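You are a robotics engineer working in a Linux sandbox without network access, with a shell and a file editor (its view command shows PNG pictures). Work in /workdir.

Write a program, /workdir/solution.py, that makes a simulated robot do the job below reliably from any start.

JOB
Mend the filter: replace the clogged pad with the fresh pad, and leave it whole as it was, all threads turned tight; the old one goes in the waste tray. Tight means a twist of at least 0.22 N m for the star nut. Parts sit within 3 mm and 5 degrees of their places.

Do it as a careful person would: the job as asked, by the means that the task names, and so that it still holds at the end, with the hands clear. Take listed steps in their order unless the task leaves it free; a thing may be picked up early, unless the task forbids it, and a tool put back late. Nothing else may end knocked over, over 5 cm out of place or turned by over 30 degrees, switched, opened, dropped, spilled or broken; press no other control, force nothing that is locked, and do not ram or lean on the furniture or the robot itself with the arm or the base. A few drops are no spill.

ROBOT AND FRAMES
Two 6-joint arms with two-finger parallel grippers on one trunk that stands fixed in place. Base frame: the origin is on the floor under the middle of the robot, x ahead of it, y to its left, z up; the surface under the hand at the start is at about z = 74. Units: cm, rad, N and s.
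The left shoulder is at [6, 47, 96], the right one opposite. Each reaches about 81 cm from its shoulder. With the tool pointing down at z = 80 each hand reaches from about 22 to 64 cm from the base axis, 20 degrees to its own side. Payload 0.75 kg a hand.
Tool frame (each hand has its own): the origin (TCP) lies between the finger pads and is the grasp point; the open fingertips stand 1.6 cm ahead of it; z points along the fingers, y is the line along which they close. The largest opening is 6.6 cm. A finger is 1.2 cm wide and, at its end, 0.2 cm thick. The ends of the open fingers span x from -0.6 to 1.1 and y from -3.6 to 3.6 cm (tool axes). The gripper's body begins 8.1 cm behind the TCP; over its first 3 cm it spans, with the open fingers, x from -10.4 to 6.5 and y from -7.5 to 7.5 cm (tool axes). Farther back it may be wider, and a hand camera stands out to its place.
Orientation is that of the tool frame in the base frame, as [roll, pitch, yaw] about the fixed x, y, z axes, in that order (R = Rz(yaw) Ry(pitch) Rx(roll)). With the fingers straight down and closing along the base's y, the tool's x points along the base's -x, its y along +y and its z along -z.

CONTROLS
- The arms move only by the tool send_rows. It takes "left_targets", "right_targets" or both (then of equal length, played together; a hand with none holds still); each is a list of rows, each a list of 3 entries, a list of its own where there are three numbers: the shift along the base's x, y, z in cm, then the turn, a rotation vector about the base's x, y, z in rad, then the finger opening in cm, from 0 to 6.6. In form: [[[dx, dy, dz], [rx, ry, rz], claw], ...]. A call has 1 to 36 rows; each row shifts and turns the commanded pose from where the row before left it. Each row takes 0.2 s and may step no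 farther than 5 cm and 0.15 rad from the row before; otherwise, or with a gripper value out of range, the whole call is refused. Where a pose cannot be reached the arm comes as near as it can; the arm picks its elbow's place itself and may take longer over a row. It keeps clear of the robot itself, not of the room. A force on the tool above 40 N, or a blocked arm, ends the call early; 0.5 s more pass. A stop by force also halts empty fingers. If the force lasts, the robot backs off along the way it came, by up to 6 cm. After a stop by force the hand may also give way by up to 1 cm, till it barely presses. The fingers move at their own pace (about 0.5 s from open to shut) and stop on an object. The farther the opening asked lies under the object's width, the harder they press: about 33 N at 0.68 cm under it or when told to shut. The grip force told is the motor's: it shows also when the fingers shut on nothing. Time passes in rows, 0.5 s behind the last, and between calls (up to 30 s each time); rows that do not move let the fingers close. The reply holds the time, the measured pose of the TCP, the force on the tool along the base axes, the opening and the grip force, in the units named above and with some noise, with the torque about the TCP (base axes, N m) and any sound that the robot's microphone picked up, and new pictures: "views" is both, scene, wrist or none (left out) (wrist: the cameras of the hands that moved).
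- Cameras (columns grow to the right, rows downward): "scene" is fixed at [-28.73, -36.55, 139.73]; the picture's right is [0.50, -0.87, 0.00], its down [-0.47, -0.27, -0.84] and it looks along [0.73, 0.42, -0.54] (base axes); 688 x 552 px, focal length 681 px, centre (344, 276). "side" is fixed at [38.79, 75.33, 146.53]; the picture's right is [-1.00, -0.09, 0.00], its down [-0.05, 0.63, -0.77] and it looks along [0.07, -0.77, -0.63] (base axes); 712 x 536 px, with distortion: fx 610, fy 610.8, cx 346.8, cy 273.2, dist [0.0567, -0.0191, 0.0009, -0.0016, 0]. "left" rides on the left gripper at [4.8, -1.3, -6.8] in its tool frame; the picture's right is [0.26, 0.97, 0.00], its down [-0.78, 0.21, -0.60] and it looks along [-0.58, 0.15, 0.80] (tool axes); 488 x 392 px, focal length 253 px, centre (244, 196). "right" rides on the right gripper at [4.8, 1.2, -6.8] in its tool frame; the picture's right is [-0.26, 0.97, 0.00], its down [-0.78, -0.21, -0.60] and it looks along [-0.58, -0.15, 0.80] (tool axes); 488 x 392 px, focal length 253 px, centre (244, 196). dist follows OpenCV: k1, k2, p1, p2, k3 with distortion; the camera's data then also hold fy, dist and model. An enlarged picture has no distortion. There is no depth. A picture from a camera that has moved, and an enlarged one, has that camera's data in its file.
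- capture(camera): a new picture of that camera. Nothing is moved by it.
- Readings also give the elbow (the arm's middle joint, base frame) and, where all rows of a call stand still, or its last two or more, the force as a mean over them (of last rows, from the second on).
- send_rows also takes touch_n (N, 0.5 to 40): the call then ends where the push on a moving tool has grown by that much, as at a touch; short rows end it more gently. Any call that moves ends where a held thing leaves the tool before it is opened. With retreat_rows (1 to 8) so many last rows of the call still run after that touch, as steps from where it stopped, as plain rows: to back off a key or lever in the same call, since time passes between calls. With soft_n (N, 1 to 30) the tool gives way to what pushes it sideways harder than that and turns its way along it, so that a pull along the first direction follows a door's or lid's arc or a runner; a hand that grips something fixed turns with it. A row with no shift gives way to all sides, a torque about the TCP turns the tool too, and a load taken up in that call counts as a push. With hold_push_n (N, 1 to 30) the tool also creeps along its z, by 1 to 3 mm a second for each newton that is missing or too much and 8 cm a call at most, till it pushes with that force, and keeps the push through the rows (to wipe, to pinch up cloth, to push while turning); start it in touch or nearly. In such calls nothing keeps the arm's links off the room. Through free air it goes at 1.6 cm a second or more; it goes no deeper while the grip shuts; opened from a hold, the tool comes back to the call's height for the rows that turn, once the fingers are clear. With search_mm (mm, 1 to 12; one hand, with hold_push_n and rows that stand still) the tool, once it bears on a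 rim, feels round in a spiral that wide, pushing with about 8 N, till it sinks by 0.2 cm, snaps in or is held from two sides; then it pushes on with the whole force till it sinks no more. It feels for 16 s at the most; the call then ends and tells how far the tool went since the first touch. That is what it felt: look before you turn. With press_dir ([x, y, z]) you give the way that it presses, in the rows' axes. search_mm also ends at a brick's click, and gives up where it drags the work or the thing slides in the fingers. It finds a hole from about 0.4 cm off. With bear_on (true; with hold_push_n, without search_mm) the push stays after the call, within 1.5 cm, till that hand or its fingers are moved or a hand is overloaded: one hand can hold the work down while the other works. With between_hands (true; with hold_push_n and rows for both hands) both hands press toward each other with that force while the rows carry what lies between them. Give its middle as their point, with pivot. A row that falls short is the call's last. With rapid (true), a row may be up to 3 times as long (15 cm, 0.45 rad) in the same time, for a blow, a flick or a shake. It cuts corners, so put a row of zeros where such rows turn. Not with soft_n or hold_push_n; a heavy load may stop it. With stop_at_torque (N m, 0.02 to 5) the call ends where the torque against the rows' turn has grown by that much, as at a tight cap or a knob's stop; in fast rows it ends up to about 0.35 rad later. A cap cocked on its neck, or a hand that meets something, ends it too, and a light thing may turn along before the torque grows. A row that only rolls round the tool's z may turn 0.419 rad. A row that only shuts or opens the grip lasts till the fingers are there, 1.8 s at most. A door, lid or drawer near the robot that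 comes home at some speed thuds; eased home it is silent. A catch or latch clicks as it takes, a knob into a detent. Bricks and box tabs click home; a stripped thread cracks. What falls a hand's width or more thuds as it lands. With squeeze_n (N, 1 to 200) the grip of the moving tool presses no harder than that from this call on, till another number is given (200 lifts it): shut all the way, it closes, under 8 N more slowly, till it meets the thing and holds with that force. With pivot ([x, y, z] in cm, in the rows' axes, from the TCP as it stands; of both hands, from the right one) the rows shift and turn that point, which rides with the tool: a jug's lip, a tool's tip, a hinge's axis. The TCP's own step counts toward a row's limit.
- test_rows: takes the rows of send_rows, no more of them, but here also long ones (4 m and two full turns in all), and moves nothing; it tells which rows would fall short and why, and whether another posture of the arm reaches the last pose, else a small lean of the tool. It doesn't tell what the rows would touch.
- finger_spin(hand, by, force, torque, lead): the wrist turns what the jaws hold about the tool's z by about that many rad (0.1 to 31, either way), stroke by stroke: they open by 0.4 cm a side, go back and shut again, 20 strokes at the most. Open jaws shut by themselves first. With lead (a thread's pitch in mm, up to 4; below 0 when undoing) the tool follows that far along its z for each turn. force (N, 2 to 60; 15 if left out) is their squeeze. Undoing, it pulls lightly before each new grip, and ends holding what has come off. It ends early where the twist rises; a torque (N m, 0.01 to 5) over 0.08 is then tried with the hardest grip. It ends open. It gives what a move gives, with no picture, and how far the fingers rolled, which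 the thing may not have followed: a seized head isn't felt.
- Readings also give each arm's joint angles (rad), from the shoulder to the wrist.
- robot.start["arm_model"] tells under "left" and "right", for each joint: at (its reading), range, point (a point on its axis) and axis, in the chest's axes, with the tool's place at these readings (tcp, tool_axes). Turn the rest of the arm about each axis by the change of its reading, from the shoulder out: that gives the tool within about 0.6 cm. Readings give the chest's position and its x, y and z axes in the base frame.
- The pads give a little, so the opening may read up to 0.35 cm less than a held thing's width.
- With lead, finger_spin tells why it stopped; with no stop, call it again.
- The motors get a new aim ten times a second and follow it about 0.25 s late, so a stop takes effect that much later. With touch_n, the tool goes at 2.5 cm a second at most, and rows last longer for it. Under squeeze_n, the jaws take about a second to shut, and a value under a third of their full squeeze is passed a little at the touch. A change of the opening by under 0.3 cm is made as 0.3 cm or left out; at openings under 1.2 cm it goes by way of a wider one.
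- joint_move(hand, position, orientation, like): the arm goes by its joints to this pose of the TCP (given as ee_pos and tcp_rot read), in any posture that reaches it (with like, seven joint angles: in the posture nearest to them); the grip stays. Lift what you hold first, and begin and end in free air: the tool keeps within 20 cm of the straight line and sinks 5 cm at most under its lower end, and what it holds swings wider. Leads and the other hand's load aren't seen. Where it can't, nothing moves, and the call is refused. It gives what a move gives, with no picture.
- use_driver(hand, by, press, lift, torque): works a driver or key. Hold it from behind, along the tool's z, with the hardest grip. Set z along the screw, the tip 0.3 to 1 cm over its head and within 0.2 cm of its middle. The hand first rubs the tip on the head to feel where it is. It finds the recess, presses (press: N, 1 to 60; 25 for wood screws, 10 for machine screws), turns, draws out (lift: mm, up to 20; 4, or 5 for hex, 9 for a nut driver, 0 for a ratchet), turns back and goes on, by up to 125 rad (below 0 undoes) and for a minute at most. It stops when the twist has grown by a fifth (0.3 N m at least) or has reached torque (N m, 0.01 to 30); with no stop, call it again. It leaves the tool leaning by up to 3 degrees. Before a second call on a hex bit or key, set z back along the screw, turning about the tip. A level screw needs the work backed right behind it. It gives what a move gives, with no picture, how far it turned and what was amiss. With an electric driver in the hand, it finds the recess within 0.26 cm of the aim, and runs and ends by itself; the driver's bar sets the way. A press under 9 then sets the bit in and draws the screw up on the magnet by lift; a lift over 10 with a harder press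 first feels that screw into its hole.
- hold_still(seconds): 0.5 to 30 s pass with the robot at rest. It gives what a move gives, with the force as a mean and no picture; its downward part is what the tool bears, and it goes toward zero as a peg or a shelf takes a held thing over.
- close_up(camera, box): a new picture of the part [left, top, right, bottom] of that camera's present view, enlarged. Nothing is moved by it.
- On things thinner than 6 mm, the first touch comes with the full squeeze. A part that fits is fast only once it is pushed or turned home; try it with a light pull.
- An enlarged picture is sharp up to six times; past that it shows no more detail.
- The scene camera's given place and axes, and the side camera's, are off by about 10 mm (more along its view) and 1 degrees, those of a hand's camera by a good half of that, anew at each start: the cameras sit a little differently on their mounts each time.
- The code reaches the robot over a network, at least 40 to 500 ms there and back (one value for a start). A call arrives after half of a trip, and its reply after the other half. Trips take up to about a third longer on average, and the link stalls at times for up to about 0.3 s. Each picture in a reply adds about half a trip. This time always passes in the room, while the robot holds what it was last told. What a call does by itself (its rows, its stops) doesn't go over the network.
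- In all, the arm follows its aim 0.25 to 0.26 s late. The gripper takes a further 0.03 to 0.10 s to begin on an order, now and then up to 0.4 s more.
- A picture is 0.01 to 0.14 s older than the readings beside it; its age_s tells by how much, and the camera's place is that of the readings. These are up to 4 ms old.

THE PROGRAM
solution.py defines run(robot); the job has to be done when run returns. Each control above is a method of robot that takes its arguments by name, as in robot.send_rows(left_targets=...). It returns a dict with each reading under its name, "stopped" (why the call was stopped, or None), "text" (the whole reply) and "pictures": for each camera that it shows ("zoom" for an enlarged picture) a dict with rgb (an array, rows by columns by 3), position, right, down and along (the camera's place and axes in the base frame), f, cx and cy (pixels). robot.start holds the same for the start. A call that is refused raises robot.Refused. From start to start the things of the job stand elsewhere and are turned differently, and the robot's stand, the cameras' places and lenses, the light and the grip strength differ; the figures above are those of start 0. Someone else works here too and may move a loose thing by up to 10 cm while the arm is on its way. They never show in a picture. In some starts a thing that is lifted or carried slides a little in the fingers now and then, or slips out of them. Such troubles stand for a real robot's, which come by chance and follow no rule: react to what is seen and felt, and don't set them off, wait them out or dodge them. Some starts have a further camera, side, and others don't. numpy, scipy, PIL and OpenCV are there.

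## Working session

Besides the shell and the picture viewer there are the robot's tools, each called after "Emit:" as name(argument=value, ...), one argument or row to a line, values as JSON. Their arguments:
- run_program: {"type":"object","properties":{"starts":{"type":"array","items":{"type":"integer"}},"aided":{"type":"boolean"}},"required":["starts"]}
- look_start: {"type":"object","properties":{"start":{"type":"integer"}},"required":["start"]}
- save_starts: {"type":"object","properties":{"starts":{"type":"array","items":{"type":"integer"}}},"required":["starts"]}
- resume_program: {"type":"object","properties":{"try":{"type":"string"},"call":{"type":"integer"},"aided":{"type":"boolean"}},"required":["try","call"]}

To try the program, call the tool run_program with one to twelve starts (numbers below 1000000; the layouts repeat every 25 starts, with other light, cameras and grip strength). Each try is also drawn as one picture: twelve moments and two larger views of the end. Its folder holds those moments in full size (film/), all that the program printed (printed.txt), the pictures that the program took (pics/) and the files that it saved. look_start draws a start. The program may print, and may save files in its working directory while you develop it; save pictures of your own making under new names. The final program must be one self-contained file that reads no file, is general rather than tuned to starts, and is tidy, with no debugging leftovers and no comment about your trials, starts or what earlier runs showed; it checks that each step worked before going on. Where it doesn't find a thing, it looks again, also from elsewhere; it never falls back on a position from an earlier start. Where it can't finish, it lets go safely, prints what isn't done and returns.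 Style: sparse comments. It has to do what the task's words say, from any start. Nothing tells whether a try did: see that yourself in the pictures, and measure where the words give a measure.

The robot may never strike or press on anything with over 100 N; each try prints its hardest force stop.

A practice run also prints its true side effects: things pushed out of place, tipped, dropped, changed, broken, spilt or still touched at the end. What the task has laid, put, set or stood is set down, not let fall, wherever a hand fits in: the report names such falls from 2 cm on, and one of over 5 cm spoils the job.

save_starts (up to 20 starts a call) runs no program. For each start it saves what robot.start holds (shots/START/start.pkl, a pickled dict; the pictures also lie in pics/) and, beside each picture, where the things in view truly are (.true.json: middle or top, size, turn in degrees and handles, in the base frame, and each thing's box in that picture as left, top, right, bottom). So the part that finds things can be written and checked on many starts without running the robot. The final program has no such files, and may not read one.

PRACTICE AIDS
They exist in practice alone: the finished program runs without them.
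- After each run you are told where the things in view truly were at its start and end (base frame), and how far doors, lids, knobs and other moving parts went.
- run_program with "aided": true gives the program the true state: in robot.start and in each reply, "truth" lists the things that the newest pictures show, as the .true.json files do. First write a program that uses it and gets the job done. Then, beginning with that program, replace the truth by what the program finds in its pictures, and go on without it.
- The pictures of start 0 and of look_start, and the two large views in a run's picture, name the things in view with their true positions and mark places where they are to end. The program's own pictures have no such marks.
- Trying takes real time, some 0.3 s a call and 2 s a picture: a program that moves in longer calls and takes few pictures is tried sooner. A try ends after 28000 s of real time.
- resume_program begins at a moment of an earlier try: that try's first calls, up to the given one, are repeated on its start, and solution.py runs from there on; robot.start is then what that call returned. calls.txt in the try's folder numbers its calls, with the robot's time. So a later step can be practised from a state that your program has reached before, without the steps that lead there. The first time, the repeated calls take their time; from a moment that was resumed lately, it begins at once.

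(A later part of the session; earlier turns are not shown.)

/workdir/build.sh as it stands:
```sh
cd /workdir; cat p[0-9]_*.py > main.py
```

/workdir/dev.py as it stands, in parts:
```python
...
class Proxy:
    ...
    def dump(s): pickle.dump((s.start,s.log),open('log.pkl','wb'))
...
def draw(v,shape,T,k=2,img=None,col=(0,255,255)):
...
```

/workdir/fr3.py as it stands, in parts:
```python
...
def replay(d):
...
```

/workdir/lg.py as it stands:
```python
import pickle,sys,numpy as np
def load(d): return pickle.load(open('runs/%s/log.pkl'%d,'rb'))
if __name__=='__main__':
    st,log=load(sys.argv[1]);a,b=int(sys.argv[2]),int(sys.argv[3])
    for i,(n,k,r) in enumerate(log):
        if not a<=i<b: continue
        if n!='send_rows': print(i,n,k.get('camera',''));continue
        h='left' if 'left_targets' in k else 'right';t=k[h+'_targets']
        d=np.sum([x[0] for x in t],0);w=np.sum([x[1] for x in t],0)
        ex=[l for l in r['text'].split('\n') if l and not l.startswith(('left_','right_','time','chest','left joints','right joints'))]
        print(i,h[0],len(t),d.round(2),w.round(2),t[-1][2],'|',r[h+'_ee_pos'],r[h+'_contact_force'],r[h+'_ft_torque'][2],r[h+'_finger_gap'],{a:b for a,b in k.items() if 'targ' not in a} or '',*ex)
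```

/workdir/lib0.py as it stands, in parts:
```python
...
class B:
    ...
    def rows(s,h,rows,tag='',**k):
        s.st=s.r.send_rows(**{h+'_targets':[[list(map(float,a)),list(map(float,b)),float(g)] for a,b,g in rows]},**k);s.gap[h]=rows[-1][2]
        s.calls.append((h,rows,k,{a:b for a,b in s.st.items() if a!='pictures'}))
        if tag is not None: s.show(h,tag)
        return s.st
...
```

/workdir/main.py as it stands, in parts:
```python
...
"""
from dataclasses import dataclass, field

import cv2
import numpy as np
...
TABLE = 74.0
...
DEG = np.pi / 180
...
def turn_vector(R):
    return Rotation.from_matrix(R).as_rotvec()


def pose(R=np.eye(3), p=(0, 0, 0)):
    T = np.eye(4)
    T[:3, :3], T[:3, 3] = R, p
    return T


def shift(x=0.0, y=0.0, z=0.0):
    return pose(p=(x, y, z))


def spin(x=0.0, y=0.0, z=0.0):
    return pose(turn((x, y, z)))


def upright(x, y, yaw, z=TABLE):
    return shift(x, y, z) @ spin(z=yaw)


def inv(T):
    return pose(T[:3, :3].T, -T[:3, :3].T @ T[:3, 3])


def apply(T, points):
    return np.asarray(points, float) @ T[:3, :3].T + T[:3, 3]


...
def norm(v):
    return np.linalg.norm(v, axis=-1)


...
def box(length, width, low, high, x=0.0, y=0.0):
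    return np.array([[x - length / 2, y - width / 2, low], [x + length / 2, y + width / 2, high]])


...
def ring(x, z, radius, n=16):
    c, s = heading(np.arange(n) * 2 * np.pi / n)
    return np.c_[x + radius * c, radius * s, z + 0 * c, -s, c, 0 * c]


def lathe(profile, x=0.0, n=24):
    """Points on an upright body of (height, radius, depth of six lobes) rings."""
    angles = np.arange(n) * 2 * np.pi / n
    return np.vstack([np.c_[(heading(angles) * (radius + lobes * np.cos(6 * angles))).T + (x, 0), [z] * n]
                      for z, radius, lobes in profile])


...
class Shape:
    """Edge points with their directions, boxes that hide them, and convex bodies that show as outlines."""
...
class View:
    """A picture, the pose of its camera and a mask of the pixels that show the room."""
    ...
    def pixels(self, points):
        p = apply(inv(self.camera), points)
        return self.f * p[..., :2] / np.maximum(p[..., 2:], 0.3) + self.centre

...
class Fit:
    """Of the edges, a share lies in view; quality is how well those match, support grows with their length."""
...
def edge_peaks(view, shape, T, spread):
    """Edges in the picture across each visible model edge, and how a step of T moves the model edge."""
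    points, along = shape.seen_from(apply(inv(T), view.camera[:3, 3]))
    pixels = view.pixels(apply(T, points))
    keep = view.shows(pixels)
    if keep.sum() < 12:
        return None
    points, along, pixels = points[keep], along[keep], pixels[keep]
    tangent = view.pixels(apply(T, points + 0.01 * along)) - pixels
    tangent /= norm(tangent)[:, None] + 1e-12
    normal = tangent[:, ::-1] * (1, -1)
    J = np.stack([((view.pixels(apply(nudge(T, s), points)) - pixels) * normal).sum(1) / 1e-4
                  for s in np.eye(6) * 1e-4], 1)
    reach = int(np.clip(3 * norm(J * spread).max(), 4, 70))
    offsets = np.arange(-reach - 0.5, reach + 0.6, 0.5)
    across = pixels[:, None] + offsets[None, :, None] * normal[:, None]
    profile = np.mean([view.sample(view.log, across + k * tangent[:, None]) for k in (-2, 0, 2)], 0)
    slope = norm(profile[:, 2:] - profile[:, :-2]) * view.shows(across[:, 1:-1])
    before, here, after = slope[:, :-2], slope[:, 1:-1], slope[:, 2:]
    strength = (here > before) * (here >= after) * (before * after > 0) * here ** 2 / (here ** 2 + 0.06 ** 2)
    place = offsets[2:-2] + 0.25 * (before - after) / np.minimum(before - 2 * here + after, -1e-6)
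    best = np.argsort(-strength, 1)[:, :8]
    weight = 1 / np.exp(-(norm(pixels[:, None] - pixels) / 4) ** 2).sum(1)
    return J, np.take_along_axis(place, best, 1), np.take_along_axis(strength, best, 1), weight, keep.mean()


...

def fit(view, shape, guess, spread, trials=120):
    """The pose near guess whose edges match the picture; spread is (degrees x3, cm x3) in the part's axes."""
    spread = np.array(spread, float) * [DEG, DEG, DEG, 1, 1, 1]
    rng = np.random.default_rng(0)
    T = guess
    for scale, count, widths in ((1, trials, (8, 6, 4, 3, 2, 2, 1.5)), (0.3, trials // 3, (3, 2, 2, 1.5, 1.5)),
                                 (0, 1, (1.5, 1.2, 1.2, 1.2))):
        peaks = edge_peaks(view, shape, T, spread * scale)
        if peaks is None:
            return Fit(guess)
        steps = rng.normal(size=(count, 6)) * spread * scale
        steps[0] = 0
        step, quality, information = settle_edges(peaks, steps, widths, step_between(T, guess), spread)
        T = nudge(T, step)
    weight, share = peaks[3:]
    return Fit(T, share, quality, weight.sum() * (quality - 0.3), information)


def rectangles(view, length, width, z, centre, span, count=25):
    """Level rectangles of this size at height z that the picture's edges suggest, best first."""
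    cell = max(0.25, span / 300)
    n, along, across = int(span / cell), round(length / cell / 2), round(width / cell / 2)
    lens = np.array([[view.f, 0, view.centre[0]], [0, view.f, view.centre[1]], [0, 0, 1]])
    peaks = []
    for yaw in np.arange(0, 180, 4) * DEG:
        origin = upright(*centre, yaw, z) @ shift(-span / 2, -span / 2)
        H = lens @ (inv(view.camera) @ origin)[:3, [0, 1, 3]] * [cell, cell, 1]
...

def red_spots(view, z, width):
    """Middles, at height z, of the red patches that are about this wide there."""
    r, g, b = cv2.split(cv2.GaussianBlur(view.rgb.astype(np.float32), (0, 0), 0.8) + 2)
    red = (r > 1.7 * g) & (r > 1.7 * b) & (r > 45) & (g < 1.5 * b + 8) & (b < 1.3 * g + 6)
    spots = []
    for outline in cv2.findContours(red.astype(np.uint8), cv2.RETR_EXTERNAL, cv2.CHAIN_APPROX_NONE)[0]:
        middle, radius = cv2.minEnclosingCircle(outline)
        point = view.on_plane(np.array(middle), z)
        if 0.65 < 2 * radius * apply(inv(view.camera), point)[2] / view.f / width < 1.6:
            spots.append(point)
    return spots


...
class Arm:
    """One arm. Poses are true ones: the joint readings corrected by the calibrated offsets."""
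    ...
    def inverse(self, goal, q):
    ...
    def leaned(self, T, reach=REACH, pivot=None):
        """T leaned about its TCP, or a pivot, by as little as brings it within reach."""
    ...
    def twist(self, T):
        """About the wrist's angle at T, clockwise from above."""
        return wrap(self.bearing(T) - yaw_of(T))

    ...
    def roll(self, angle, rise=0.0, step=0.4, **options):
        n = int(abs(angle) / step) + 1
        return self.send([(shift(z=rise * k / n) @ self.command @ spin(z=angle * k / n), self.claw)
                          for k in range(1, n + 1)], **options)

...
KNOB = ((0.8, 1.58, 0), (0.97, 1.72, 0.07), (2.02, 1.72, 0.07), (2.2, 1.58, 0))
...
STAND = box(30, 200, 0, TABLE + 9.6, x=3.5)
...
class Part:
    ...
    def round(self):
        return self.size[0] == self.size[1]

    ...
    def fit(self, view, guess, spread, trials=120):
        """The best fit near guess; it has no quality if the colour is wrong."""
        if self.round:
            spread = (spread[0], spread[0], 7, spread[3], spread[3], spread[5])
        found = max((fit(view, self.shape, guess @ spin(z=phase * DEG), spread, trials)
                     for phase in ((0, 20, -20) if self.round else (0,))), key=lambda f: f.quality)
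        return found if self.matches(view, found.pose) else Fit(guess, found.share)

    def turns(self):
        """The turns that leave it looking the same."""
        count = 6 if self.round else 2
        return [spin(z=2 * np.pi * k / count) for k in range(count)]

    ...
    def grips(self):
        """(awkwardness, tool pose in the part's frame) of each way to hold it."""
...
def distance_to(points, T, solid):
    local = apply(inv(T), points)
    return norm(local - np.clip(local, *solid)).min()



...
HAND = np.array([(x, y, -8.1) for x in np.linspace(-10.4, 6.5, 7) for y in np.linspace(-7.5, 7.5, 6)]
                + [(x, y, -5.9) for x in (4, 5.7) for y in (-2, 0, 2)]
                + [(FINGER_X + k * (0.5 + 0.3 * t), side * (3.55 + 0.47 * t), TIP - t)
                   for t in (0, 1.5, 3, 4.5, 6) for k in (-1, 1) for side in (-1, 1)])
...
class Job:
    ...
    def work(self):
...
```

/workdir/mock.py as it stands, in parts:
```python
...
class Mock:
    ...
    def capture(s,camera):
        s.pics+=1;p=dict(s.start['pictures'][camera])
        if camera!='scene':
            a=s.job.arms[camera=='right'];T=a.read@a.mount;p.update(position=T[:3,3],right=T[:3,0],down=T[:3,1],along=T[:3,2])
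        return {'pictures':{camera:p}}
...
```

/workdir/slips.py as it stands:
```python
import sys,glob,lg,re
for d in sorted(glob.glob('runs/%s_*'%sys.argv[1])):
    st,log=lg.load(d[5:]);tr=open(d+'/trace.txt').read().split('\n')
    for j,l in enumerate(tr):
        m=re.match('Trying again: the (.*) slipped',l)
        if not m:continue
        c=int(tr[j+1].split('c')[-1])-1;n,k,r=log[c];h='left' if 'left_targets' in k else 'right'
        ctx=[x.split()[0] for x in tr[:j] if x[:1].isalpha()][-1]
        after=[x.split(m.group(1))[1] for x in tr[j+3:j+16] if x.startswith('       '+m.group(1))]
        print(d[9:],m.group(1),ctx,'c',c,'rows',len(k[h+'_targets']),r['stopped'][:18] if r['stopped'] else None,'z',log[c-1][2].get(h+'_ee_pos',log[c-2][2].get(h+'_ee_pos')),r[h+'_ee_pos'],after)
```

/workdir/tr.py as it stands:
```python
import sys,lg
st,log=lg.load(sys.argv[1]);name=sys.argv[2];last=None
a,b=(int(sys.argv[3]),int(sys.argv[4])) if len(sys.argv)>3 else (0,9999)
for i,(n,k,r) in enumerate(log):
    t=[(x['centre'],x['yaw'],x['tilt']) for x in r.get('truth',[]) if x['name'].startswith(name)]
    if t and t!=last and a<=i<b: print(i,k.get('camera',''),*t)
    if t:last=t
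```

View /workdir/pics/a.png

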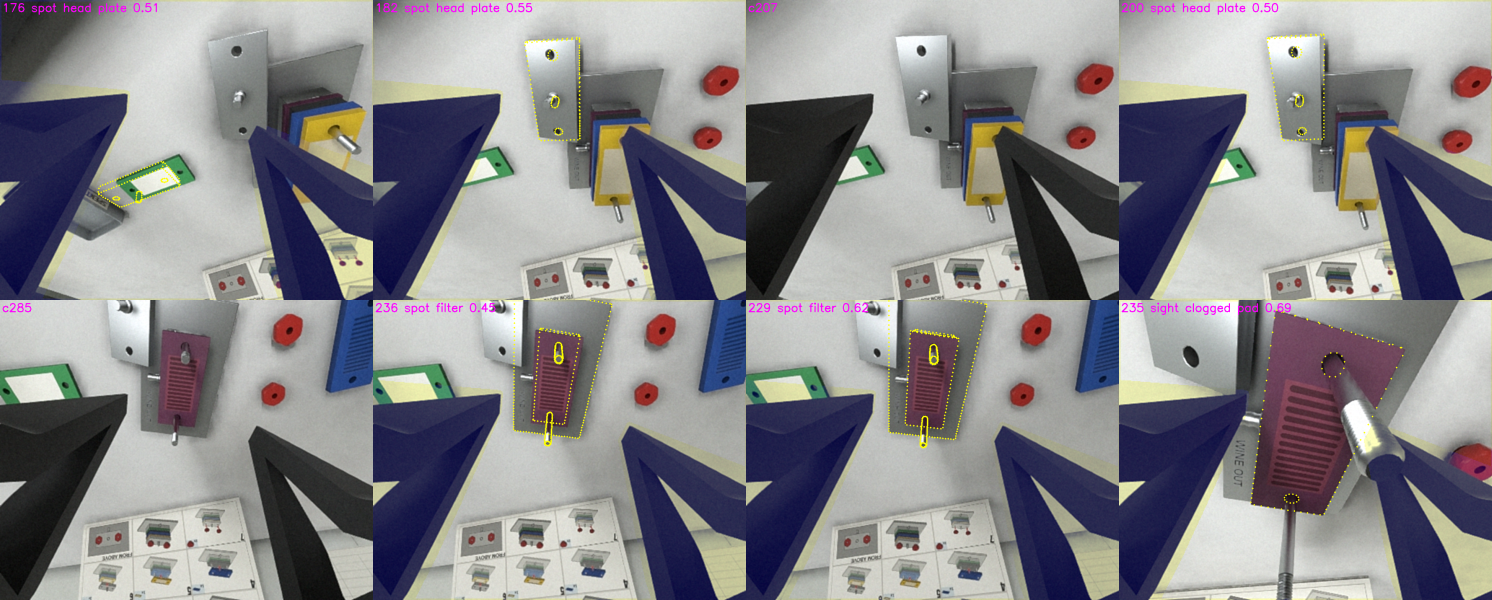

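```bash
cd /workdir && grep -n -A12 "^thread c628" runs/016_start6/trace.txt | cut -c1-130; grep -B9 "^thread c628" runs/016_start6/trace.txt | cut -c1-130;  python3 lg.py 016_start6 626 642 | cut -c1-150; python3 - <<'E'
import lg,numpy as np
st,log=lg.load('016_start6')
for c in (628,630,633,636):print(log[c][2].get('left_joint angles'),log[c][2].get('left_tcp_rot'))
print(st['arm_model']['left']['range'])
E
```

```text
402:thread c628 left
403-  fit#288 c630 sight_load star nut q0.81 s18 v0.79 [ 0.  -0.1  1.3] [ 0.08  0.03 -0.11] 
404-  fit#289 c630 sight_load star nut q0.72 s14 v0.78 [ 0.4  0.1 -2.9] [ 0.03  0.03 -0.04] 
405-  fit#290 c630 sight_load star nut q0.66 s13 v0.80 [0.1 0.5 0.1] [-0.    0.03 -0.03] 
406-   try [-0.26  0.19 -1.67] [-0.33  0.2  -0.71] [2.0, -1.0, 2.1] (array([ 0.04, -0.19]), -31.0, 86.2)
407-  fit#291 c640 sight_load star nut q0.79 s17 v0.79 [-0.  -0.2  0.6] [ 0.   -0.01  0.  ] 
408-  fit#292 c640 sight_load star nut q0.71 s14 v0.79 [ 0.5 -0.2 -2.2] [-0.01  0.03  0.03] 
409-  fit#293 c640 sight_load star nut q0.68 s13 v0.78 [0.1 0.3 1. ] [-0.06 -0.03  0.07] 
410-   try [-0.27  0.17 -1.66] [-0.27  0.15 -0.71] [2.4, -1.0, 2.3] (array([ 0.14, -0.29]), -30.0, 86.2)
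411-  fit#294 c650 sight_load star nut q0.85 s19 v0.79 [ 0.1 -0.1 -0.3] [ 0.01  0.   -0.01] 
412-  fit#295 c650 sight_load star nut q0.70 s14 v0.79 [ 0.5 -0.1 -1.3] [-0.01  0.03  0.02] 
413-  fit#296 c650 sight_load star nut q0.70 s14 v0.76 [-0.   0.3  3.5] [-0.06 -0.03  0.07] 
414-   try [-0.25  0.15 -1.66] [-0.34  0.19 -0.62] [2.1, -0.4, 2.3] (array([ 0.04, -0.29]), -31.0, 86.1)
  fit#280 c617 sight star nut q0.62 s12 v1.00 [ 0.   0.1 -6.8] [ 0.14 -0.04  0.01] 
  fit#281 c617 sight star nut q0.53 s9 v1.00 [-0.1  0.1  5.9] [ 0.13  0.07 -0.  ] 
lift c626 left
  fit#282 c628 sight_load star nut q0.17 s-5 v0.81 [ 0.2 -0.1  0.4] [-0.06 -0.24 -0.05] 
  fit#283 c628 sight_load star nut q0.12 s-7 v0.83 [ 0.1 -0.  -0.1] [-0.03 -0.07 -0.01] 
  fit#284 c628 sight_load star nut q0.16 s-5 v0.81 [0.3 0.  0.1] [ 0.07 -0.19 -0.03] 
  fit#285 c628 sight_load star nut q0.81 s18 v0.79 [-3.8  0.   1.6] [ 0.14 -0.83  0.23] 
  fit#286 c628 sight_load star nut q0.66 s12 v0.79 [-1.9 -0.3 -1.5] [ 0.02 -0.77  0.06] 
  fit#287 c628 sight_load star nut q0.61 s11 v0.81 [-1.1 -1.7 -2.5] [ 0.55 -0.55  0.01] 
thread c628 left
626 l 5 [-0.07  0.18  2.62] [ 0.01  0.01 -0.  ] 0.0 | [34.9, 22.18, 78.29] [-0.7, -0.1, -3.9] 0.03 3.43 
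627 capture left
628 l 22 [15.37  0.07  9.19] [ 0.03 -0.14  1.21] 0.0 | [50.84, 21.37, 88.29] [0.9, -1.4, 2.8] -0.05 3.43 
629 capture left
630 l 3 [-0.14 -0.45  0.55] [-0.01 -0.02 -0.03] 0.0 | [50.73, 21.24, 88.08] [2.5, -1.4, -0.5] 0.09 3.43 
631 l 3 [ 0.11 -0.02  0.42] [ 0.   -0.02 -0.  ] 0.0 | [50.82, 21.23, 88.02] [7.2, -4.3, -1.6] -0.06 3.43 
632 l 3 [0.13 0.03 0.57] [ 0.   -0.02  0.  ] 0.0 | [50.98, 21.23, 88.41] [11.4, -6.0, -1.0] -0.06 3.43 
633 l 3 [0.08 0.   0.86] [-0.   -0.01  0.01] 0.0 | [51.02, 21.37, 89.3] [5.3, -3.1, -0.4] -0.09 3.43 
634 l 3 [-0.   -0.05 -0.01] [-0. -0.  0.] 0.0 | [51.02, 21.26, 89.32] [10.8, -5.0, -0.8] -0.08 3.43 
635 l 3 [0.08 0.14 0.03] [-0. -0.  0.] 0.0 | [51.02, 21.26, 89.34] [6.9, -3.3, -0.8] -0.01 3.43 
636 l 8 [-0.05  0.21 -2.38] [0.01 0.02 0.  ] 0.0 | [51.09, 21.24, 88.38] [2.0, -1.0, 2.1] -0.07 3.43 
637 capture scene
638 l 3 [ 0.13 -0.02  3.12] [-0.01 -0.02 -0.01] 0.0 | [50.79, 21.47, 89.55] [0.5, 0.3, -4.4] 0.08 3.43 
639 capture left
640 l 6 [-0.02 -0.08 -0.64] [ 0.    0.   -0.01] 0.0 | [51.09, 21.32, 89.7] [9.5, -6.1, -0.4] 0.04 3.43 
641 l 3 [-0.23 -0.09 -1.4 ] [ 0.01  0.02 -0.  ] 0.0 | [50.92, 21.35, 89.29] [-3.0, 1.3, 1.5] 0.09 3.43 
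[0.539, 0.684, 0.0, 1.133, -0.052, 1.377, -0.421] [3.117, -0.066, 2.173]
[0.543, 0.684, 0.0, 1.14, -0.054, 1.37, -0.431] [3.115, -0.068, 2.157]
[0.546, 0.656, 0.0, 1.147, -0.077, 1.361, -0.422] [3.082, -0.052, 2.157]
[0.55, 0.667, 0.0, 1.161, -0.082, 1.332, -0.415] [3.077, -0.049, 2.159]
[[-3.05433, 3.05433], [-1.81514, 1.22173], [0.0, 0.0], [0.03491, 3.10669], [-3.05433, 3.05433], [-1.8326, 2.19911], [-3.05433, 3.05433]]
```

```bash
cd /workdir && cp main.py /tmp/main016.py && cat > replay.py <<'E'
"""python3 replay.py RUN MODULE : re-runs the same code on the logged replies, dumps arm state per send"""
import sys,pickle,io,contextlib,importlib,numpy as np,lg
sys.path.insert(0,'/tmp');M=importlib.import_module(sys.argv[2]);st,log=lg.load(sys.argv[1])
class R:
    start=st;i=0
    def off(s,n):s.i+=1
    def truth(s,*n):s.i+=1;return []
    def __getattr__(s,n):
        def f(**k):
            if log[s.i][0]!=n and log[s.i][1].get('camera')=='scene':s.i+=1
            assert log[s.i][0]==n,(s.i,n);s.i+=1;return log[s.i-1][2]
        return f
r=R();S=[];_s=M.Arm.send
def send(a,rows,**k):
    try:return _s(a,rows,**k)
    finally:S.append(dict(i=r.i-1,hand=a.hand,bias=a.bias.copy(),slack=a.slack.copy(),q=a.q,qc=a.inverse(rows[-1][0],a.q),who=[sys._getframe(d).f_code.co_name for d in(1,2,3)],load=a.load and a.load.name,goal=sys._getframe(1).f_locals.get('goals',[None])[-1],tool=a.tool,offsets=a.offsets))
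M.Arm.send=send
_r=M.Job.recover
def rec(s):r.i+=1;_r(s)
M.Job.recover=rec
try:
    with contextlib.redirect_stdout(io.StringIO()):M.Job(r).work()
except Exception as e:print(repr(e))
pickle.dump(S,open('/tmp/S_%s.pkl'%sys.argv[1],'wb'));print(r.i,len(log))
E
nproc; for s in 6 19 1 4; do OMP_NUM_THREADS=1 OPENBLAS_NUM_THREADS=1 timeout 560 python3 replay.py 016_start$s main016 & done; wait
```

```text
2
728 728
Trouble('the star nut is not where it should be')
731 731
834 834
Trouble('the star nut is nowhere to be seen')
644 644
```

```bash
cd /workdir && cat > sb.py <<'E'
import pickle,sys,numpy as np
np.set_printoptions(precision=0,suppress=True,linewidth=200)
S=pickle.load(open('/tmp/S_%s.pkl'%sys.argv[1],'rb'));a,b,k=map(int,sys.argv[2:5])
for s in [s for s in S if a<=s['i']<b][::k]:
    e='' if s['goal'] is None else '%5.2f %5.2f %5.2f'%tuple(s['goal'][:3,3]-s['tool'][:3,3])
    print(s['i'],s['hand'][0],(s['bias']*1000).round().astype(int),s['slack'].round().astype(int),((s['qc']-s['q'])*1000).round().astype(int),e,s['who'][1])
E
python3 sb.py 016_start6 0 620 22; python3 sb.py 016_start6 618 643 1
```

```text
3 l [  0 -17 -12   0   2   0] [-1 -1  1  1 -1 -1] [-12 -10  -3   4  -1 -16]  0.06  0.11 -0.46 travel
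47 l [  0 -17 -12   0   2   0] [-1  1 -1 -1  1 -1] [ -4  -3 -29  -1   6  -7]  0.15 -0.06  0.17 travel
74 l [  0 -16 -22   1   7  -2] [0 0 0 0 0 0] [  0 -16 -21   1   6  -7]  release
100 l [  0 -16 -22   1   7  -2] [-1  0  1  1  0 -1] [ -5 -21 -17  -1   6  -5]  grasp
128 l [ -4 -14 -17   3   4  -8] [0 0 0 0 0 0] [ -4 -14 -17   3   3  -8]  grasp
153 l [ -4 -14 -17   3   4  -8] [0 0 0 0 0 0] [ -2 -13 -16   3  -3 -16]  regrip
179 l [  0 -20  -9   0  -2   2] [0 0 0 0 0 0] [  0 -19  -9   2  -3 -12]  grasp
207 l [  2 -16 -11   0  -4  -1] [ 1  1 -1  1  1 -1] [ -2  -5 -18   1  -1 -18]  0.22  0.39  0.02 travel
237 l [ -1 -14 -11   5  -4  -5] [ 1  1  1 -1 -1  1] [  1   4  -3   3 -16  -6] -0.03  0.10 -0.31 put
265 l [ -1 -14  -8   3  -9  -3] [ 0 -1 -1  0  1  0] [ -2 -29 -19   3  -4   0]  0.03 -0.02  0.24 rise
296 r [ -2 -19 -15   4   6   2] [ 1 -1  1 -1 -1  1] [  2 -35   7   0  -1   3] -0.25 -0.30 -0.23 travel
325 l [ -2 -12  -8   2 -11  -5] [ 0 -1 -1  0  1  0] [ -1 -31 -14   2 -14  -5]  0.08 -0.15  0.30 rise
356 l [ -4 -13  -3   5 -10  -6] [ 1  1  1  1 -1 -1] [ -1  -2   1   7  -9 -10]  0.05 -0.01  0.14 thread
391 l [  0 -17 -12   0   2   0] [ 0  1  1  1 -1 -1] [  1  -9   4   0 -11   0]  grasp
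422 l [  3 -18  -5  -2  -7   2] [ 1 -1  1  1 -1 -1] [  5 -32   3   2  -7  -3]  0.04  0.08  0.13 settle
451 l [  0 -33  -4  -1 -11   7] [ 1 -1  1 -1 -1  0] [  4 -41  -4   1 -12   6]  0.09 -0.19  0.01 settle
481 l [ -2 -24  -4   1  -8   0] [ 1  1  1 -1 -1 -1] [ -1 -18  14  -4 -11  -2]  0.06  0.34  0.07 travel
510 l [  1 -23  -8  -3  -4   2] [ 0  0  1 -1 -1 -1] [  1 -22  -2  -4  -8   0]  0.03 -0.07 -0.01 settle
540 l [  1 -28  -1  -5  -8   7] [0 0 0 0 0 0] [  0 -29   0  -2  -8   5]  release
568 l [  1 -28  -1  -5  -8   7] [0 0 0 0 0 0] [  0 -28  -1   1  -8  12]  regrip
602 l [  1 -28  -1  -5  -8   7] [0 0 0 0 0 0] [  2   1  -3  -4   4 -27]  screw_down
618 l [ -2 -17  23   9 -32 -15] [-1 -1  1  1 -1 -1] [ -5 -25  42  16 -72 -32]  0.12 -0.23 -0.41 settle
619 l [ -2 -14  28  12 -38 -22] [ 0  1  1  1 -1 -1] [ -3   0  38  17 -71 -34]  0.36 -0.32 -0.16 settle
620 l [ -3 -13  28  13 -38 -26] [-1  1  1  1 -1 -1] [ -8  -2  36  18 -67 -37]  0.40 -0.35 -0.02 settle
621 l [ -3 -13  28  13 -38 -26] [-1  1  1  1 -1 -1] [ -8   5  40  13 -78 -29]  0.38 -0.27 -0.32 reach_round
622 l [ -3  -9  28  12 -38 -25] [-1  1  1 -1 -1  1] [ -8   7  37  10 -73 -19]  0.43 -0.35 -0.20 settle
623 l [ -4  -7  28  12 -38 -25] [-1  1  1  0 -1  1] [ -7   5  36  13 -75 -19]  0.49 -0.53  0.01 settle
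624 l [ -4  -7  28  12 -38 -25] [-1  1  1  0 -1  1] [ -7   4  35  15 -75 -24]  grasp
625 l [ -4  -7  28  12 -38 -25] [0 0 0 0 0 0] [ -4  -6  27  18 -71 -28]  grasp
626 l [ -4  -7  28  12 -38 -25] [ 0 -1 -1  0  1 -1] [ -3 -21  28  13 -74 -28]  0.35 -0.32 -0.11 rise
628 l [ -4  -7  28  12 -38 -25] [-1  1  1 -1 -1  1] [  3 -30  76 -20 -80   3] -0.03  0.04  0.65 travel
630 l [ -4  -7  28  12 -38 -25] [ 1 -1  1 -1 -1  1] [  7 -50  86 -17 -93  -8]  0.02  0.21  0.18 thread
631 l [  0 -19  28   0 -38 -17] [ 1 -1  1 -1 -1  1] [  7 -59  87 -18 -90   1] -0.07  0.22  0.03 settle
632 l [  2 -31  28  -9 -38  -9] [ 1 -1  1 -1 -1  1] [  9 -61  84 -22 -84   9] -0.23  0.22 -0.43 settle
633 l [  3 -41  28 -15 -38  -1] [ 1 -1  1 -1 -1  1] [ 10 -58  79 -21 -85   8] -0.27  0.08 -1.03 settle
634 l [  5 -44  28 -17 -38   1] [ 1 -1  1 -1 -1  1] [  9 -57  79 -20 -83   7] -0.26  0.19 -1.20 settle
635 l [  4 -45  28 -17 -38   2] [ 0 -1  1 -1 -1  1] [  5 -58  80 -19 -84   8] -0.26  0.19 -1.22 settle
636 l [  4 -45  28 -17 -38   2] [ 0  1  1 -1 -1  1] [  3 -33  85 -19 -90   5] -0.33  0.20 -1.41 thread
638 l [  4 -45  28 -17 -38   2] [-1 -1  1  0 -1 -1] [  2 -65  74 -16 -88  -6] -0.03 -0.02 -0.67 thread
640 l [  4 -45  28 -17 -38   2] [ 0 -1  1 -1 -1 -1] [  4 -54  82 -18 -86  -7] -0.32  0.13 -1.43 thread
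641 l [  5 -44  28 -17 -38   0] [ 0  1  1  0 -1 -1] [  6 -33  78 -17 -88  -5] -0.15  0.10 -1.17 settle
642 l [  5 -44  28 -17 -38   0] [ 1  0  1 -1 -1 -1] [  7 -45  77 -18 -84  -5] -0.22  0.11 -1.16 settle
```

```bash
cd /workdir
cat > exp2.py <<'E'
from main import *
import time
def run(robot):
    np.set_printoptions(precision=2,suppress=True,linewidth=200)
    J=Job(robot);t={x['name']:x for x in robot.capture(camera='scene')['truth']+robot.start['truth']}
    x=t['fresh pad'];P=upright(*x['centre'][:2],np.radians(x['yaw']));pad=J.fresh;shown=0
    for arm in J.arms:
        out=[]
        for R in pad.turns():
            s=''
            for awk,g in pad.grips():
                T=arm.leaned(P@R@g);A=shift(z=2)@T;rows=[];last=arm.command
                for G in (A,T):
                    rows.append([(G[:3,3]-last[:3,3]).tolist(),turn_vector(G[:3,:3]@last[:3,:3].T).tolist(),6.6]);last=G
                t0=time.time();r=robot.test_rows(**{arm.hand+'_targets':rows})
                ok='short' not in r['text'] and 'out of' not in r['text']
                if shown<1 or (not ok and shown<2):shown+=1;print(list(r),r['text'][:500],round(time.time()-t0,2))
                room=distance_to(apply(T,HAND),np.eye(4),STAND)
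                s+=' %s%.0f/%.1f'%('+' if ok else 'B' if 'body' in r['text'] else 'J' if 'joint' in r['text'] else '-',room,arm.twist(T))
            print(arm.hand,s)
E
cat > solution.py <<'E'
import sys; sys.path.insert(0,'/workdir')
from exp2 import run
E
```

```text
(no output)
```

Emit:
run_program(
  starts=[2,9,24],
  aided=true,
)

```text
start 2: the program ran to its end; ended at 6 s after 43 calls; force stops 0; side effects: none; picture: runs/017_start2/film.png
truly, at the start (base frame, cm): filter foot middle [46.4, 10.3, 79.7], turned -78.0 degrees; fresh pad middle [21.8, -4.8, 74.4], turned 153.0 degrees; collector plate middle [46.4, 10.3, 79.1], turned -78.0 degrees; feed plate middle [46.4, 10.3, 80.5], turned -78.0 degrees; coarse pad middle [46.4, 10.3, 81.6], turned -78.0 degrees; head plate middle [46.4, 10.3, 83.9], turned -78.0 degrees; star nut middle [45.4, 15.0, 84.6], turned -78.0 degrees; star nut middle [47.5, 5.7, 84.6], turned -78.0 degrees; clogged pad middle [46.4, 10.3, 77.9], turned -78.0 degrees; scrap top [47.1, -17.2, 74.4], turned 92.0 degrees; waste tray middle [47.1, -17.2, 75.4], turned 92.0 degrees; filter leaflet middle [74.3, 18.1, 87.3], turned -102.0 degrees
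truly, at the end (base frame, cm): filter foot middle [46.4, 10.3, 79.7], turned -78.0 degrees; fresh pad middle [21.8, -4.8, 74.4], turned 153.0 degrees; collector plate middle [46.4, 10.3, 79.1], turned -78.0 degrees; feed plate middle [46.4, 10.3, 80.5], turned -78.0 degrees; coarse pad middle [46.4, 10.3, 81.6], turned -78.0 degrees; head plate middle [46.4, 10.3, 83.9], turned -78.0 degrees; star nut middle [45.4, 15.0, 84.6], turned -78.0 degrees; star nut middle [47.5, 5.7, 84.6], turned -78.0 degrees; clogged pad middle [46.4, 10.3, 77.9], turned -78.0 degrees; scrap top [47.1, -17.2, 74.4], turned 92.0 degrees; waste tray middle [47.1, -17.2, 75.4], turned 92.0 degrees; filter leaflet middle [74.3, 18.1, 87.3], turned -102.0 degrees
['stopped', 'text', 'left hand would fall short', 'truth', 'pictures'] left hand would fall short: row 1, 2 (row 1: the arm would meet the robot's body; short by 3.9 cm and 0.052 rad; no clear posture reaches the last pose from here; it does with the tool turned by [-0.157, 0.506, 0.0] rad about the base axes) 0.35
['stopped', 'text', 'left hand would fall short', 'truth', 'pictures'] left hand would fall short: row 1, 2 (row 1: the arm would meet the robot's body; short by 4.8 cm and 0.052 rad; no clear posture reaches the last pose from here) 0.35
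left  B0/-0.8 B0/-0.8 B0/-0.8 B0/-0.8 B0/-0.8 B0/-0.8 B0/-0.9 B0/-0.9 B0/-0.9 B0/-0.8
left  J0/2.4 -1/2.4 -1/2.4 -2/2.4 J0/2.4 J0/2.4 -1/2.4 -2/2.4 J3/2.4 J0/2.4
right  B0/1.7 B0/1.7 B0/1.7 B0/1.7 B0/1.7 B0/1.8 B0/1.8 B0/1.8 B0/1.8 B0/1.8
right  +0/-1.5 +1/-1.5 +1/-1.5 +2/-1.5 B0/-1.5 +0/-1.5 +1/-1.5 +2/-1.5 +3/-1.5 +0/-1.5

start 9: the program ran to its end; ended at 6 s after 43 calls; force stops 0; side effects: none; picture: runs/017_start9/film.png
truly, at the start (base frame, cm): filter foot middle [36.6, 5.8, 79.7], turned -148.0 degrees; fresh pad middle [23.3, -21.5, 74.4], turned -113.0 degrees; collector plate middle [36.6, 5.8, 79.1], turned -148.0 degrees; feed plate middle [36.6, 5.8, 80.5], turned -148.0 degrees; coarse pad middle [36.6, 5.8, 81.6], turned -148.0 degrees; head plate middle [36.6, 5.8, 83.9], turned -148.0 degrees; star nut middle [40.6, 8.3, 84.6], turned -148.0 degrees; star nut middle [32.5, 3.3, 84.6], turned -148.0 degrees; clogged pad middle [36.6, 5.8, 77.9], turned -148.0 degrees; scrap top [52.0, -20.0, 74.4], turned -90.0 degrees; waste tray middle [52.0, -20.0, 75.4], turned -90.0 degrees
truly, at the end (base frame, cm): filter foot middle [36.6, 5.8, 79.7], turned -148.0 degrees; fresh pad middle [23.3, -21.5, 74.4], turned -113.0 degrees; collector plate middle [36.6, 5.8, 79.1], turned -148.0 degrees; feed plate middle [36.6, 5.8, 80.5], turned -148.0 degrees; coarse pad middle [36.6, 5.8, 81.6], turned -148.0 degrees; head plate middle [36.6, 5.8, 83.9], turned -148.0 degrees; star nut middle [40.6, 8.3, 84.6], turned -148.0 degrees; star nut middle [32.5, 3.3, 84.6], turned -148.0 degrees; clogged pad middle [36.6, 5.8, 77.9], turned -148.0 degrees; scrap top [52.0, -20.0, 74.4], turned -90.0 degrees; waste tray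 middle [52.0, -20.0, 75.4], turned -90.0 degrees
['stopped', 'text', 'left hand would fall short', 'truth', 'pictures'] left hand would fall short: row 1, 2 (row 1: the arm would meet the robot's body; short by 6.9 cm and 0.192 rad; no clear posture reaches the last pose from here) 0.43
['stopped', 'text', 'left hand would fall short', 'truth', 'pictures'] left hand would fall short: row 1, 2 (row 1: the arm would meet the robot's body; short by 7.6 cm and 0.227 rad; no clear posture reaches the last pose from here) 0.35
left  B0/-2.4 B0/-2.4 B0/-2.5 B0/-2.6 B0/-2.4 B0/-2.4 B0/-2.4 B0/-2.5 J0/-2.6 B0/-2.4
left  B0/0.7 B0/0.7 J0/0.7 J0/0.7 B0/0.7 B0/0.7 B0/0.7 J0/0.7 J0/0.7 B0/0.7
right  B0/-0.2 B0/-0.2 B0/-0.2 B0/-0.2 B0/-0.2 B0/-0.2 B0/-0.2 B0/-0.2 B0/-0.2 B0/-0.2
right  B0/3.0 B0/3.0 B0/3.0 +0/3.0 B0/3.0 B0/3.0 +0/3.0 +0/3.0 +1/3.0 B0/3.0

start 24: the program ran to its end; ended at 3 s after 43 calls; force stops 0; side effects: none; picture: runs/017_start24/film.png
truly, at the start (base frame, cm): filter foot middle [37.2, 6.5, 79.7], turned -96.0 degrees; fresh pad middle [25.0, -16.5, 74.4], turned -79.0 degrees; collector plate middle [37.2, 6.5, 79.1], turned -96.0 degrees; feed plate middle [37.2, 6.5, 80.5], turned -96.0 degrees; coarse pad middle [37.2, 6.5, 81.6], turned -96.0 degrees; head plate middle [37.2, 6.5, 83.9], turned -96.0 degrees; star nut middle [37.6, 11.3, 84.6], turned -96.0 degrees; star nut middle [36.7, 1.7, 84.6], turned -96.0 degrees; clogged pad middle [37.2, 6.5, 77.9], turned -96.0 degrees; scrap top [52.0, -20.0, 74.4], turned -90.0 degrees; waste tray middle [52.0, -20.0, 75.4], turned -90.0 degrees
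truly, at the end (base frame, cm): filter foot middle [37.2, 6.5, 79.7], turned -96.0 degrees; fresh pad middle [25.0, -16.5, 74.4], turned -79.0 degrees; collector plate middle [37.2, 6.5, 79.1], turned -96.0 degrees; feed plate middle [37.2, 6.5, 80.5], turned -96.0 degrees; coarse pad middle [37.2, 6.5, 81.6], turned -96.0 degrees; head plate middle [37.2, 6.5, 83.9], turned -96.0 degrees; star nut middle [37.6, 11.3, 84.6], turned -96.0 degrees; star nut middle [36.7, 1.7, 84.6], turned -96.0 degrees; clogged pad middle [37.2, 6.5, 77.9], turned -96.0 degrees; scrap top [52.0, -20.0, 74.4], turned -90.0 degrees; waste tray middle [52.0, -20.0, 75.4], turned -90.0 degrees
['stopped', 'text', 'left hand would fall short', 'truth', 'pictures'] left hand would fall short: row 2 (row 2: joint 2, 6 at its end (1 is at the shoulder); short by 2.0 cm and 0.0 rad; no clear posture reaches the last pose from here; it does with the tool turned by [-0.419, 0.262, -0.157] rad about the base axes) 0.25
['stopped', 'text', 'left hand would fall short', 'truth', 'pictures'] left hand would fall short: row 2 (row 2: the arm would meet the robot's body; short by 2.0 cm and 0.0 rad; no clear posture reaches the last pose from here; it does with the tool turned by [-0.419, 0.262, -0.157] rad about the base axes) 0.25
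left  J0/-3.0 B0/-3.0 J0/-3.0 -0/-3.1 B0/-3.0 B0/-3.0 -0/-3.0 -0/-3.0 -0/-3.1 B0/-3.0
left  B0/0.1 B0/0.1 B0/0.1 B0/0.1 B0/0.1 B0/0.1 B0/0.1 B0/0.1 B0/0.1 B0/0.1
right  B0/-0.8 +0/-0.8 +0/-0.8 +0/-0.8 B0/-0.8 +0/-0.8 +0/-0.8 +0/-0.8 +1/-0.8 B0/-0.8
right  B0/2.4 B0/2.4 B0/2.4 B0/2.4 B0/2.4 B0/2.5 B0/2.5 B0/2.5 B0/2.5 B0/2.4
```

```bash
cd /workdir && python3 - <<'E'
import re
s=open('p2_vis.py').read()
s=s.replace('''    return J, np.take_along_axis(place, best, 1), np.take_along_axis(strength, best, 1), weight, keep.mean()
''','''    return J, np.take_along_axis(place, best, 1), np.take_along_axis(strength, best, 1), weight, [keep.mean()]
''')
s=s.replace('''def fit(view, shape, guess, spread, trials=120):
    """The pose near guess whose edges match the picture; spread''','''def fit(views, shape, guess, spread, trials=120):
    """The pose near guess whose edges match the pictures; spread''')
s=s.replace('''        peaks = edge_peaks(view, shape, T, spread * scale)
        if peaks is None:
            return Fit(guess)
''','''        peaks = filter(None, (edge_peaks(view, shape, T, spread * scale) for view in views))
        peaks = [np.concatenate(column) for column in zip(*peaks)]
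        if not peaks:
            return Fit(guess)
''')
s=s.replace('''    weight, share = peaks[3:]
    return Fit(T, share, quality''','''    weight, shares = peaks[3:]
    return Fit(T, shares.max(), quality''')
a=s.index('def rectangles');b=s.index('def red_spots')
s=s[:a]+'''def rectangles(view, length, width, centre, span, tilt=np.eye(4)):
    """(score, pose) of the rectangles of this size and tilt that the picture's edges suggest round a point."""
    cell = max(0.25, span / 300)
    n, along, across = int(span / cell), round(length / cell / 2), round(width / cell / 2)
    lens = np.array([[view.f, 0, view.centre[0]], [0, view.f, view.centre[1]], [0, 0, 1]])
    peaks = []
    for yaw in np.arange(0, 180, 4) * DEG:
        origin = shift(*centre) @ spin(z=yaw) @ tilt @ shift(-span / 2, -span / 2)
        H = lens @ (inv(view.camera) @ origin)[:3, [0, 1, 3]] * [cell, cell, 1]
        flat, clear = (cv2.warpPerspective(image, H, (n, n), flags=cv2.WARP_INVERSE_MAP | cv2.INTER_LINEAR)
                       for image in (view.log, view.clear))
        clear = cv2.erode(clear, np.ones((3, 3)))
        gx, gy = (cv2.transform(cv2.Sobel(flat, -1, k, 1 - k) ** 2, np.ones((1, 3))) for k in (1, 0))
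        lean = (gy - gx) / (gx + gy + 0.05) * clear
        long, short = (cv2.dilate(cv2.blur(sign * lean + np.float32(0.25) * (clear == 0), size), np.ones((2, 2)))
                       for sign, size in ((1, (2 * along - 1, 1)), (-1, (1, 2 * across - 1))))
        sides = np.array([np.roll(long, k * across, 0) for k in (-1, 1)]
                         + [np.roll(short, k * along, 1) for k in (-1, 1)])
        score = (sides[:2].mean(0) + sides.mean(0) + sides.min(0)) / 3
        for row, column in np.argwhere((score == cv2.dilate(score, np.ones((9, 9)))) & (score > 0.3)):
            if along < min(row, column) and max(row, column) < n - along:
                peaks.append((score[row, column], origin @ shift((column - 0.5) * cell, (row - 0.5) * cell)))
    return peaks


def distinct(peaks, count):
    """The best poses among these (score, pose) pairs, without near repeats."""
    kept = []
    for _, T in sorted(peaks, key=lambda peak: -peak[0])[:3000]:
        if all(norm(T[:3, 3] - K[:3, 3]) > 1.2 or np.abs(np.diag(T[:3, :3].T @ K[:3, :3])).min() < 0.97 for K in kept):
            kept.append(T)
            if len(kept) == count:
                break
    return kept


'''+s[b:]
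s+='''

def red_bodies(views, width):
    """Points in space where the red patches of two pictures agree."""
    rays = [(view.camera[:3, 3], spot) for view in views for spot in red_spots(view, TABLE + 5, width)]
    found = []
    for (eye, spot), (other_eye, other_spot) in combinations(rays, 2):
        if norm(eye - other_eye) > 3:
            (s, t), *_ = np.linalg.lstsq(np.c_[spot - eye, other_eye - other_spot], other_eye - eye, rcond=None)
            a, b = eye + s * (spot - eye), other_eye + t * (other_spot - other_eye)
            if norm(a - b) < 0.7 and TABLE < a[2] < TABLE + 15:
                found.append((-norm(a - b), shift(*(a + b) / 2)))
    return distinct(found, 5)
'''
s=s.replace('if 0.65 < 2 * radius * apply(inv(view.camera), point)[2] / view.f / width < 1.6:','if 0.55 < 2 * radius * apply(inv(view.camera), point)[2] / view.f / width < 1.7:')
open('p2_vis.py','w').write(s)
s=open('p1_geo.py').read()
s=s.replace('from dataclasses import dataclass, field\n','from dataclasses import dataclass, field\nfrom itertools import combinations\n')
open('p1_geo.py','w').write(s)
E
sh build.sh; python3 - <<'E'
import lg,pickle
from main import *
from dev import draw
np.set_printoptions(precision=2,suppress=True)
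F=pickle.load(open('runs/016_start1/fits.pkl','rb'));st,log=lg.load('016_start1')
tag,c,cam,tool,_,shape,g,p,q=F[258];v=View(log[c][2]['pictures']['left'],cam)
ims=[]
for r in (0.7,0.8,0.9):
    sh=Shape([ring(0,2.2,.44,20),ring(0,0,.44,20),ring(0,0,r,24)],[box(3.1,1.7,.8,2.2),box(1.7,3.1,.8,2.2),box(2.5,2.5,.8,2.2),box(1.1,1.1,0,.9)],[lathe(KNOB,n=36),lathe(((0,r,0),(.8,r,0)))])
    sp=red_spots(v,75.7,3.6);c0=min(sp,key=lambda x:norm(x[:2]-g[:2,3]))
    fs=[fit([v],sh,shift(*c0)@spin(z=a*DEG)@spin(y=t*DEG)@shift(z=-1.3),(8,8,10,.4,.4,.4)) for a in range(0,360,30) for t in (46,90)]
    f=max(fs,key=lambda f:f.support);print(r,sorted(round(f.quality,2) for f in fs)[-5:],f.pose[:3,2],f.pose[:3,3])
    u=(v.pixels(c0)*8).astype(int);im=draw(v,sh,f.pose,8);ims.append(im[u[1]-200:u[1]+200,u[0]-200:u[0]+200])
cv2.imwrite('pics/a.png',np.hstack(ims))
E
```

```text
0.7 [np.float64(0.47), np.float64(0.49), np.float64(0.55), np.float64(0.57), np.float64(0.67)] [ 0.86 -0.51  0.  ] [32.11 20.59 75.61]
0.8 [np.float64(0.45), np.float64(0.47), np.float64(0.57), np.float64(0.61), np.float64(0.73)] [ 0.87 -0.5  -0.01] [32.11 20.54 75.59]
0.9 [np.float64(0.45), np.float64(0.47), np.float64(0.55), np.float64(0.67), np.float64(0.72)] [ 0.87 -0.5   0.  ] [32.12 20.53 75.55]
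```

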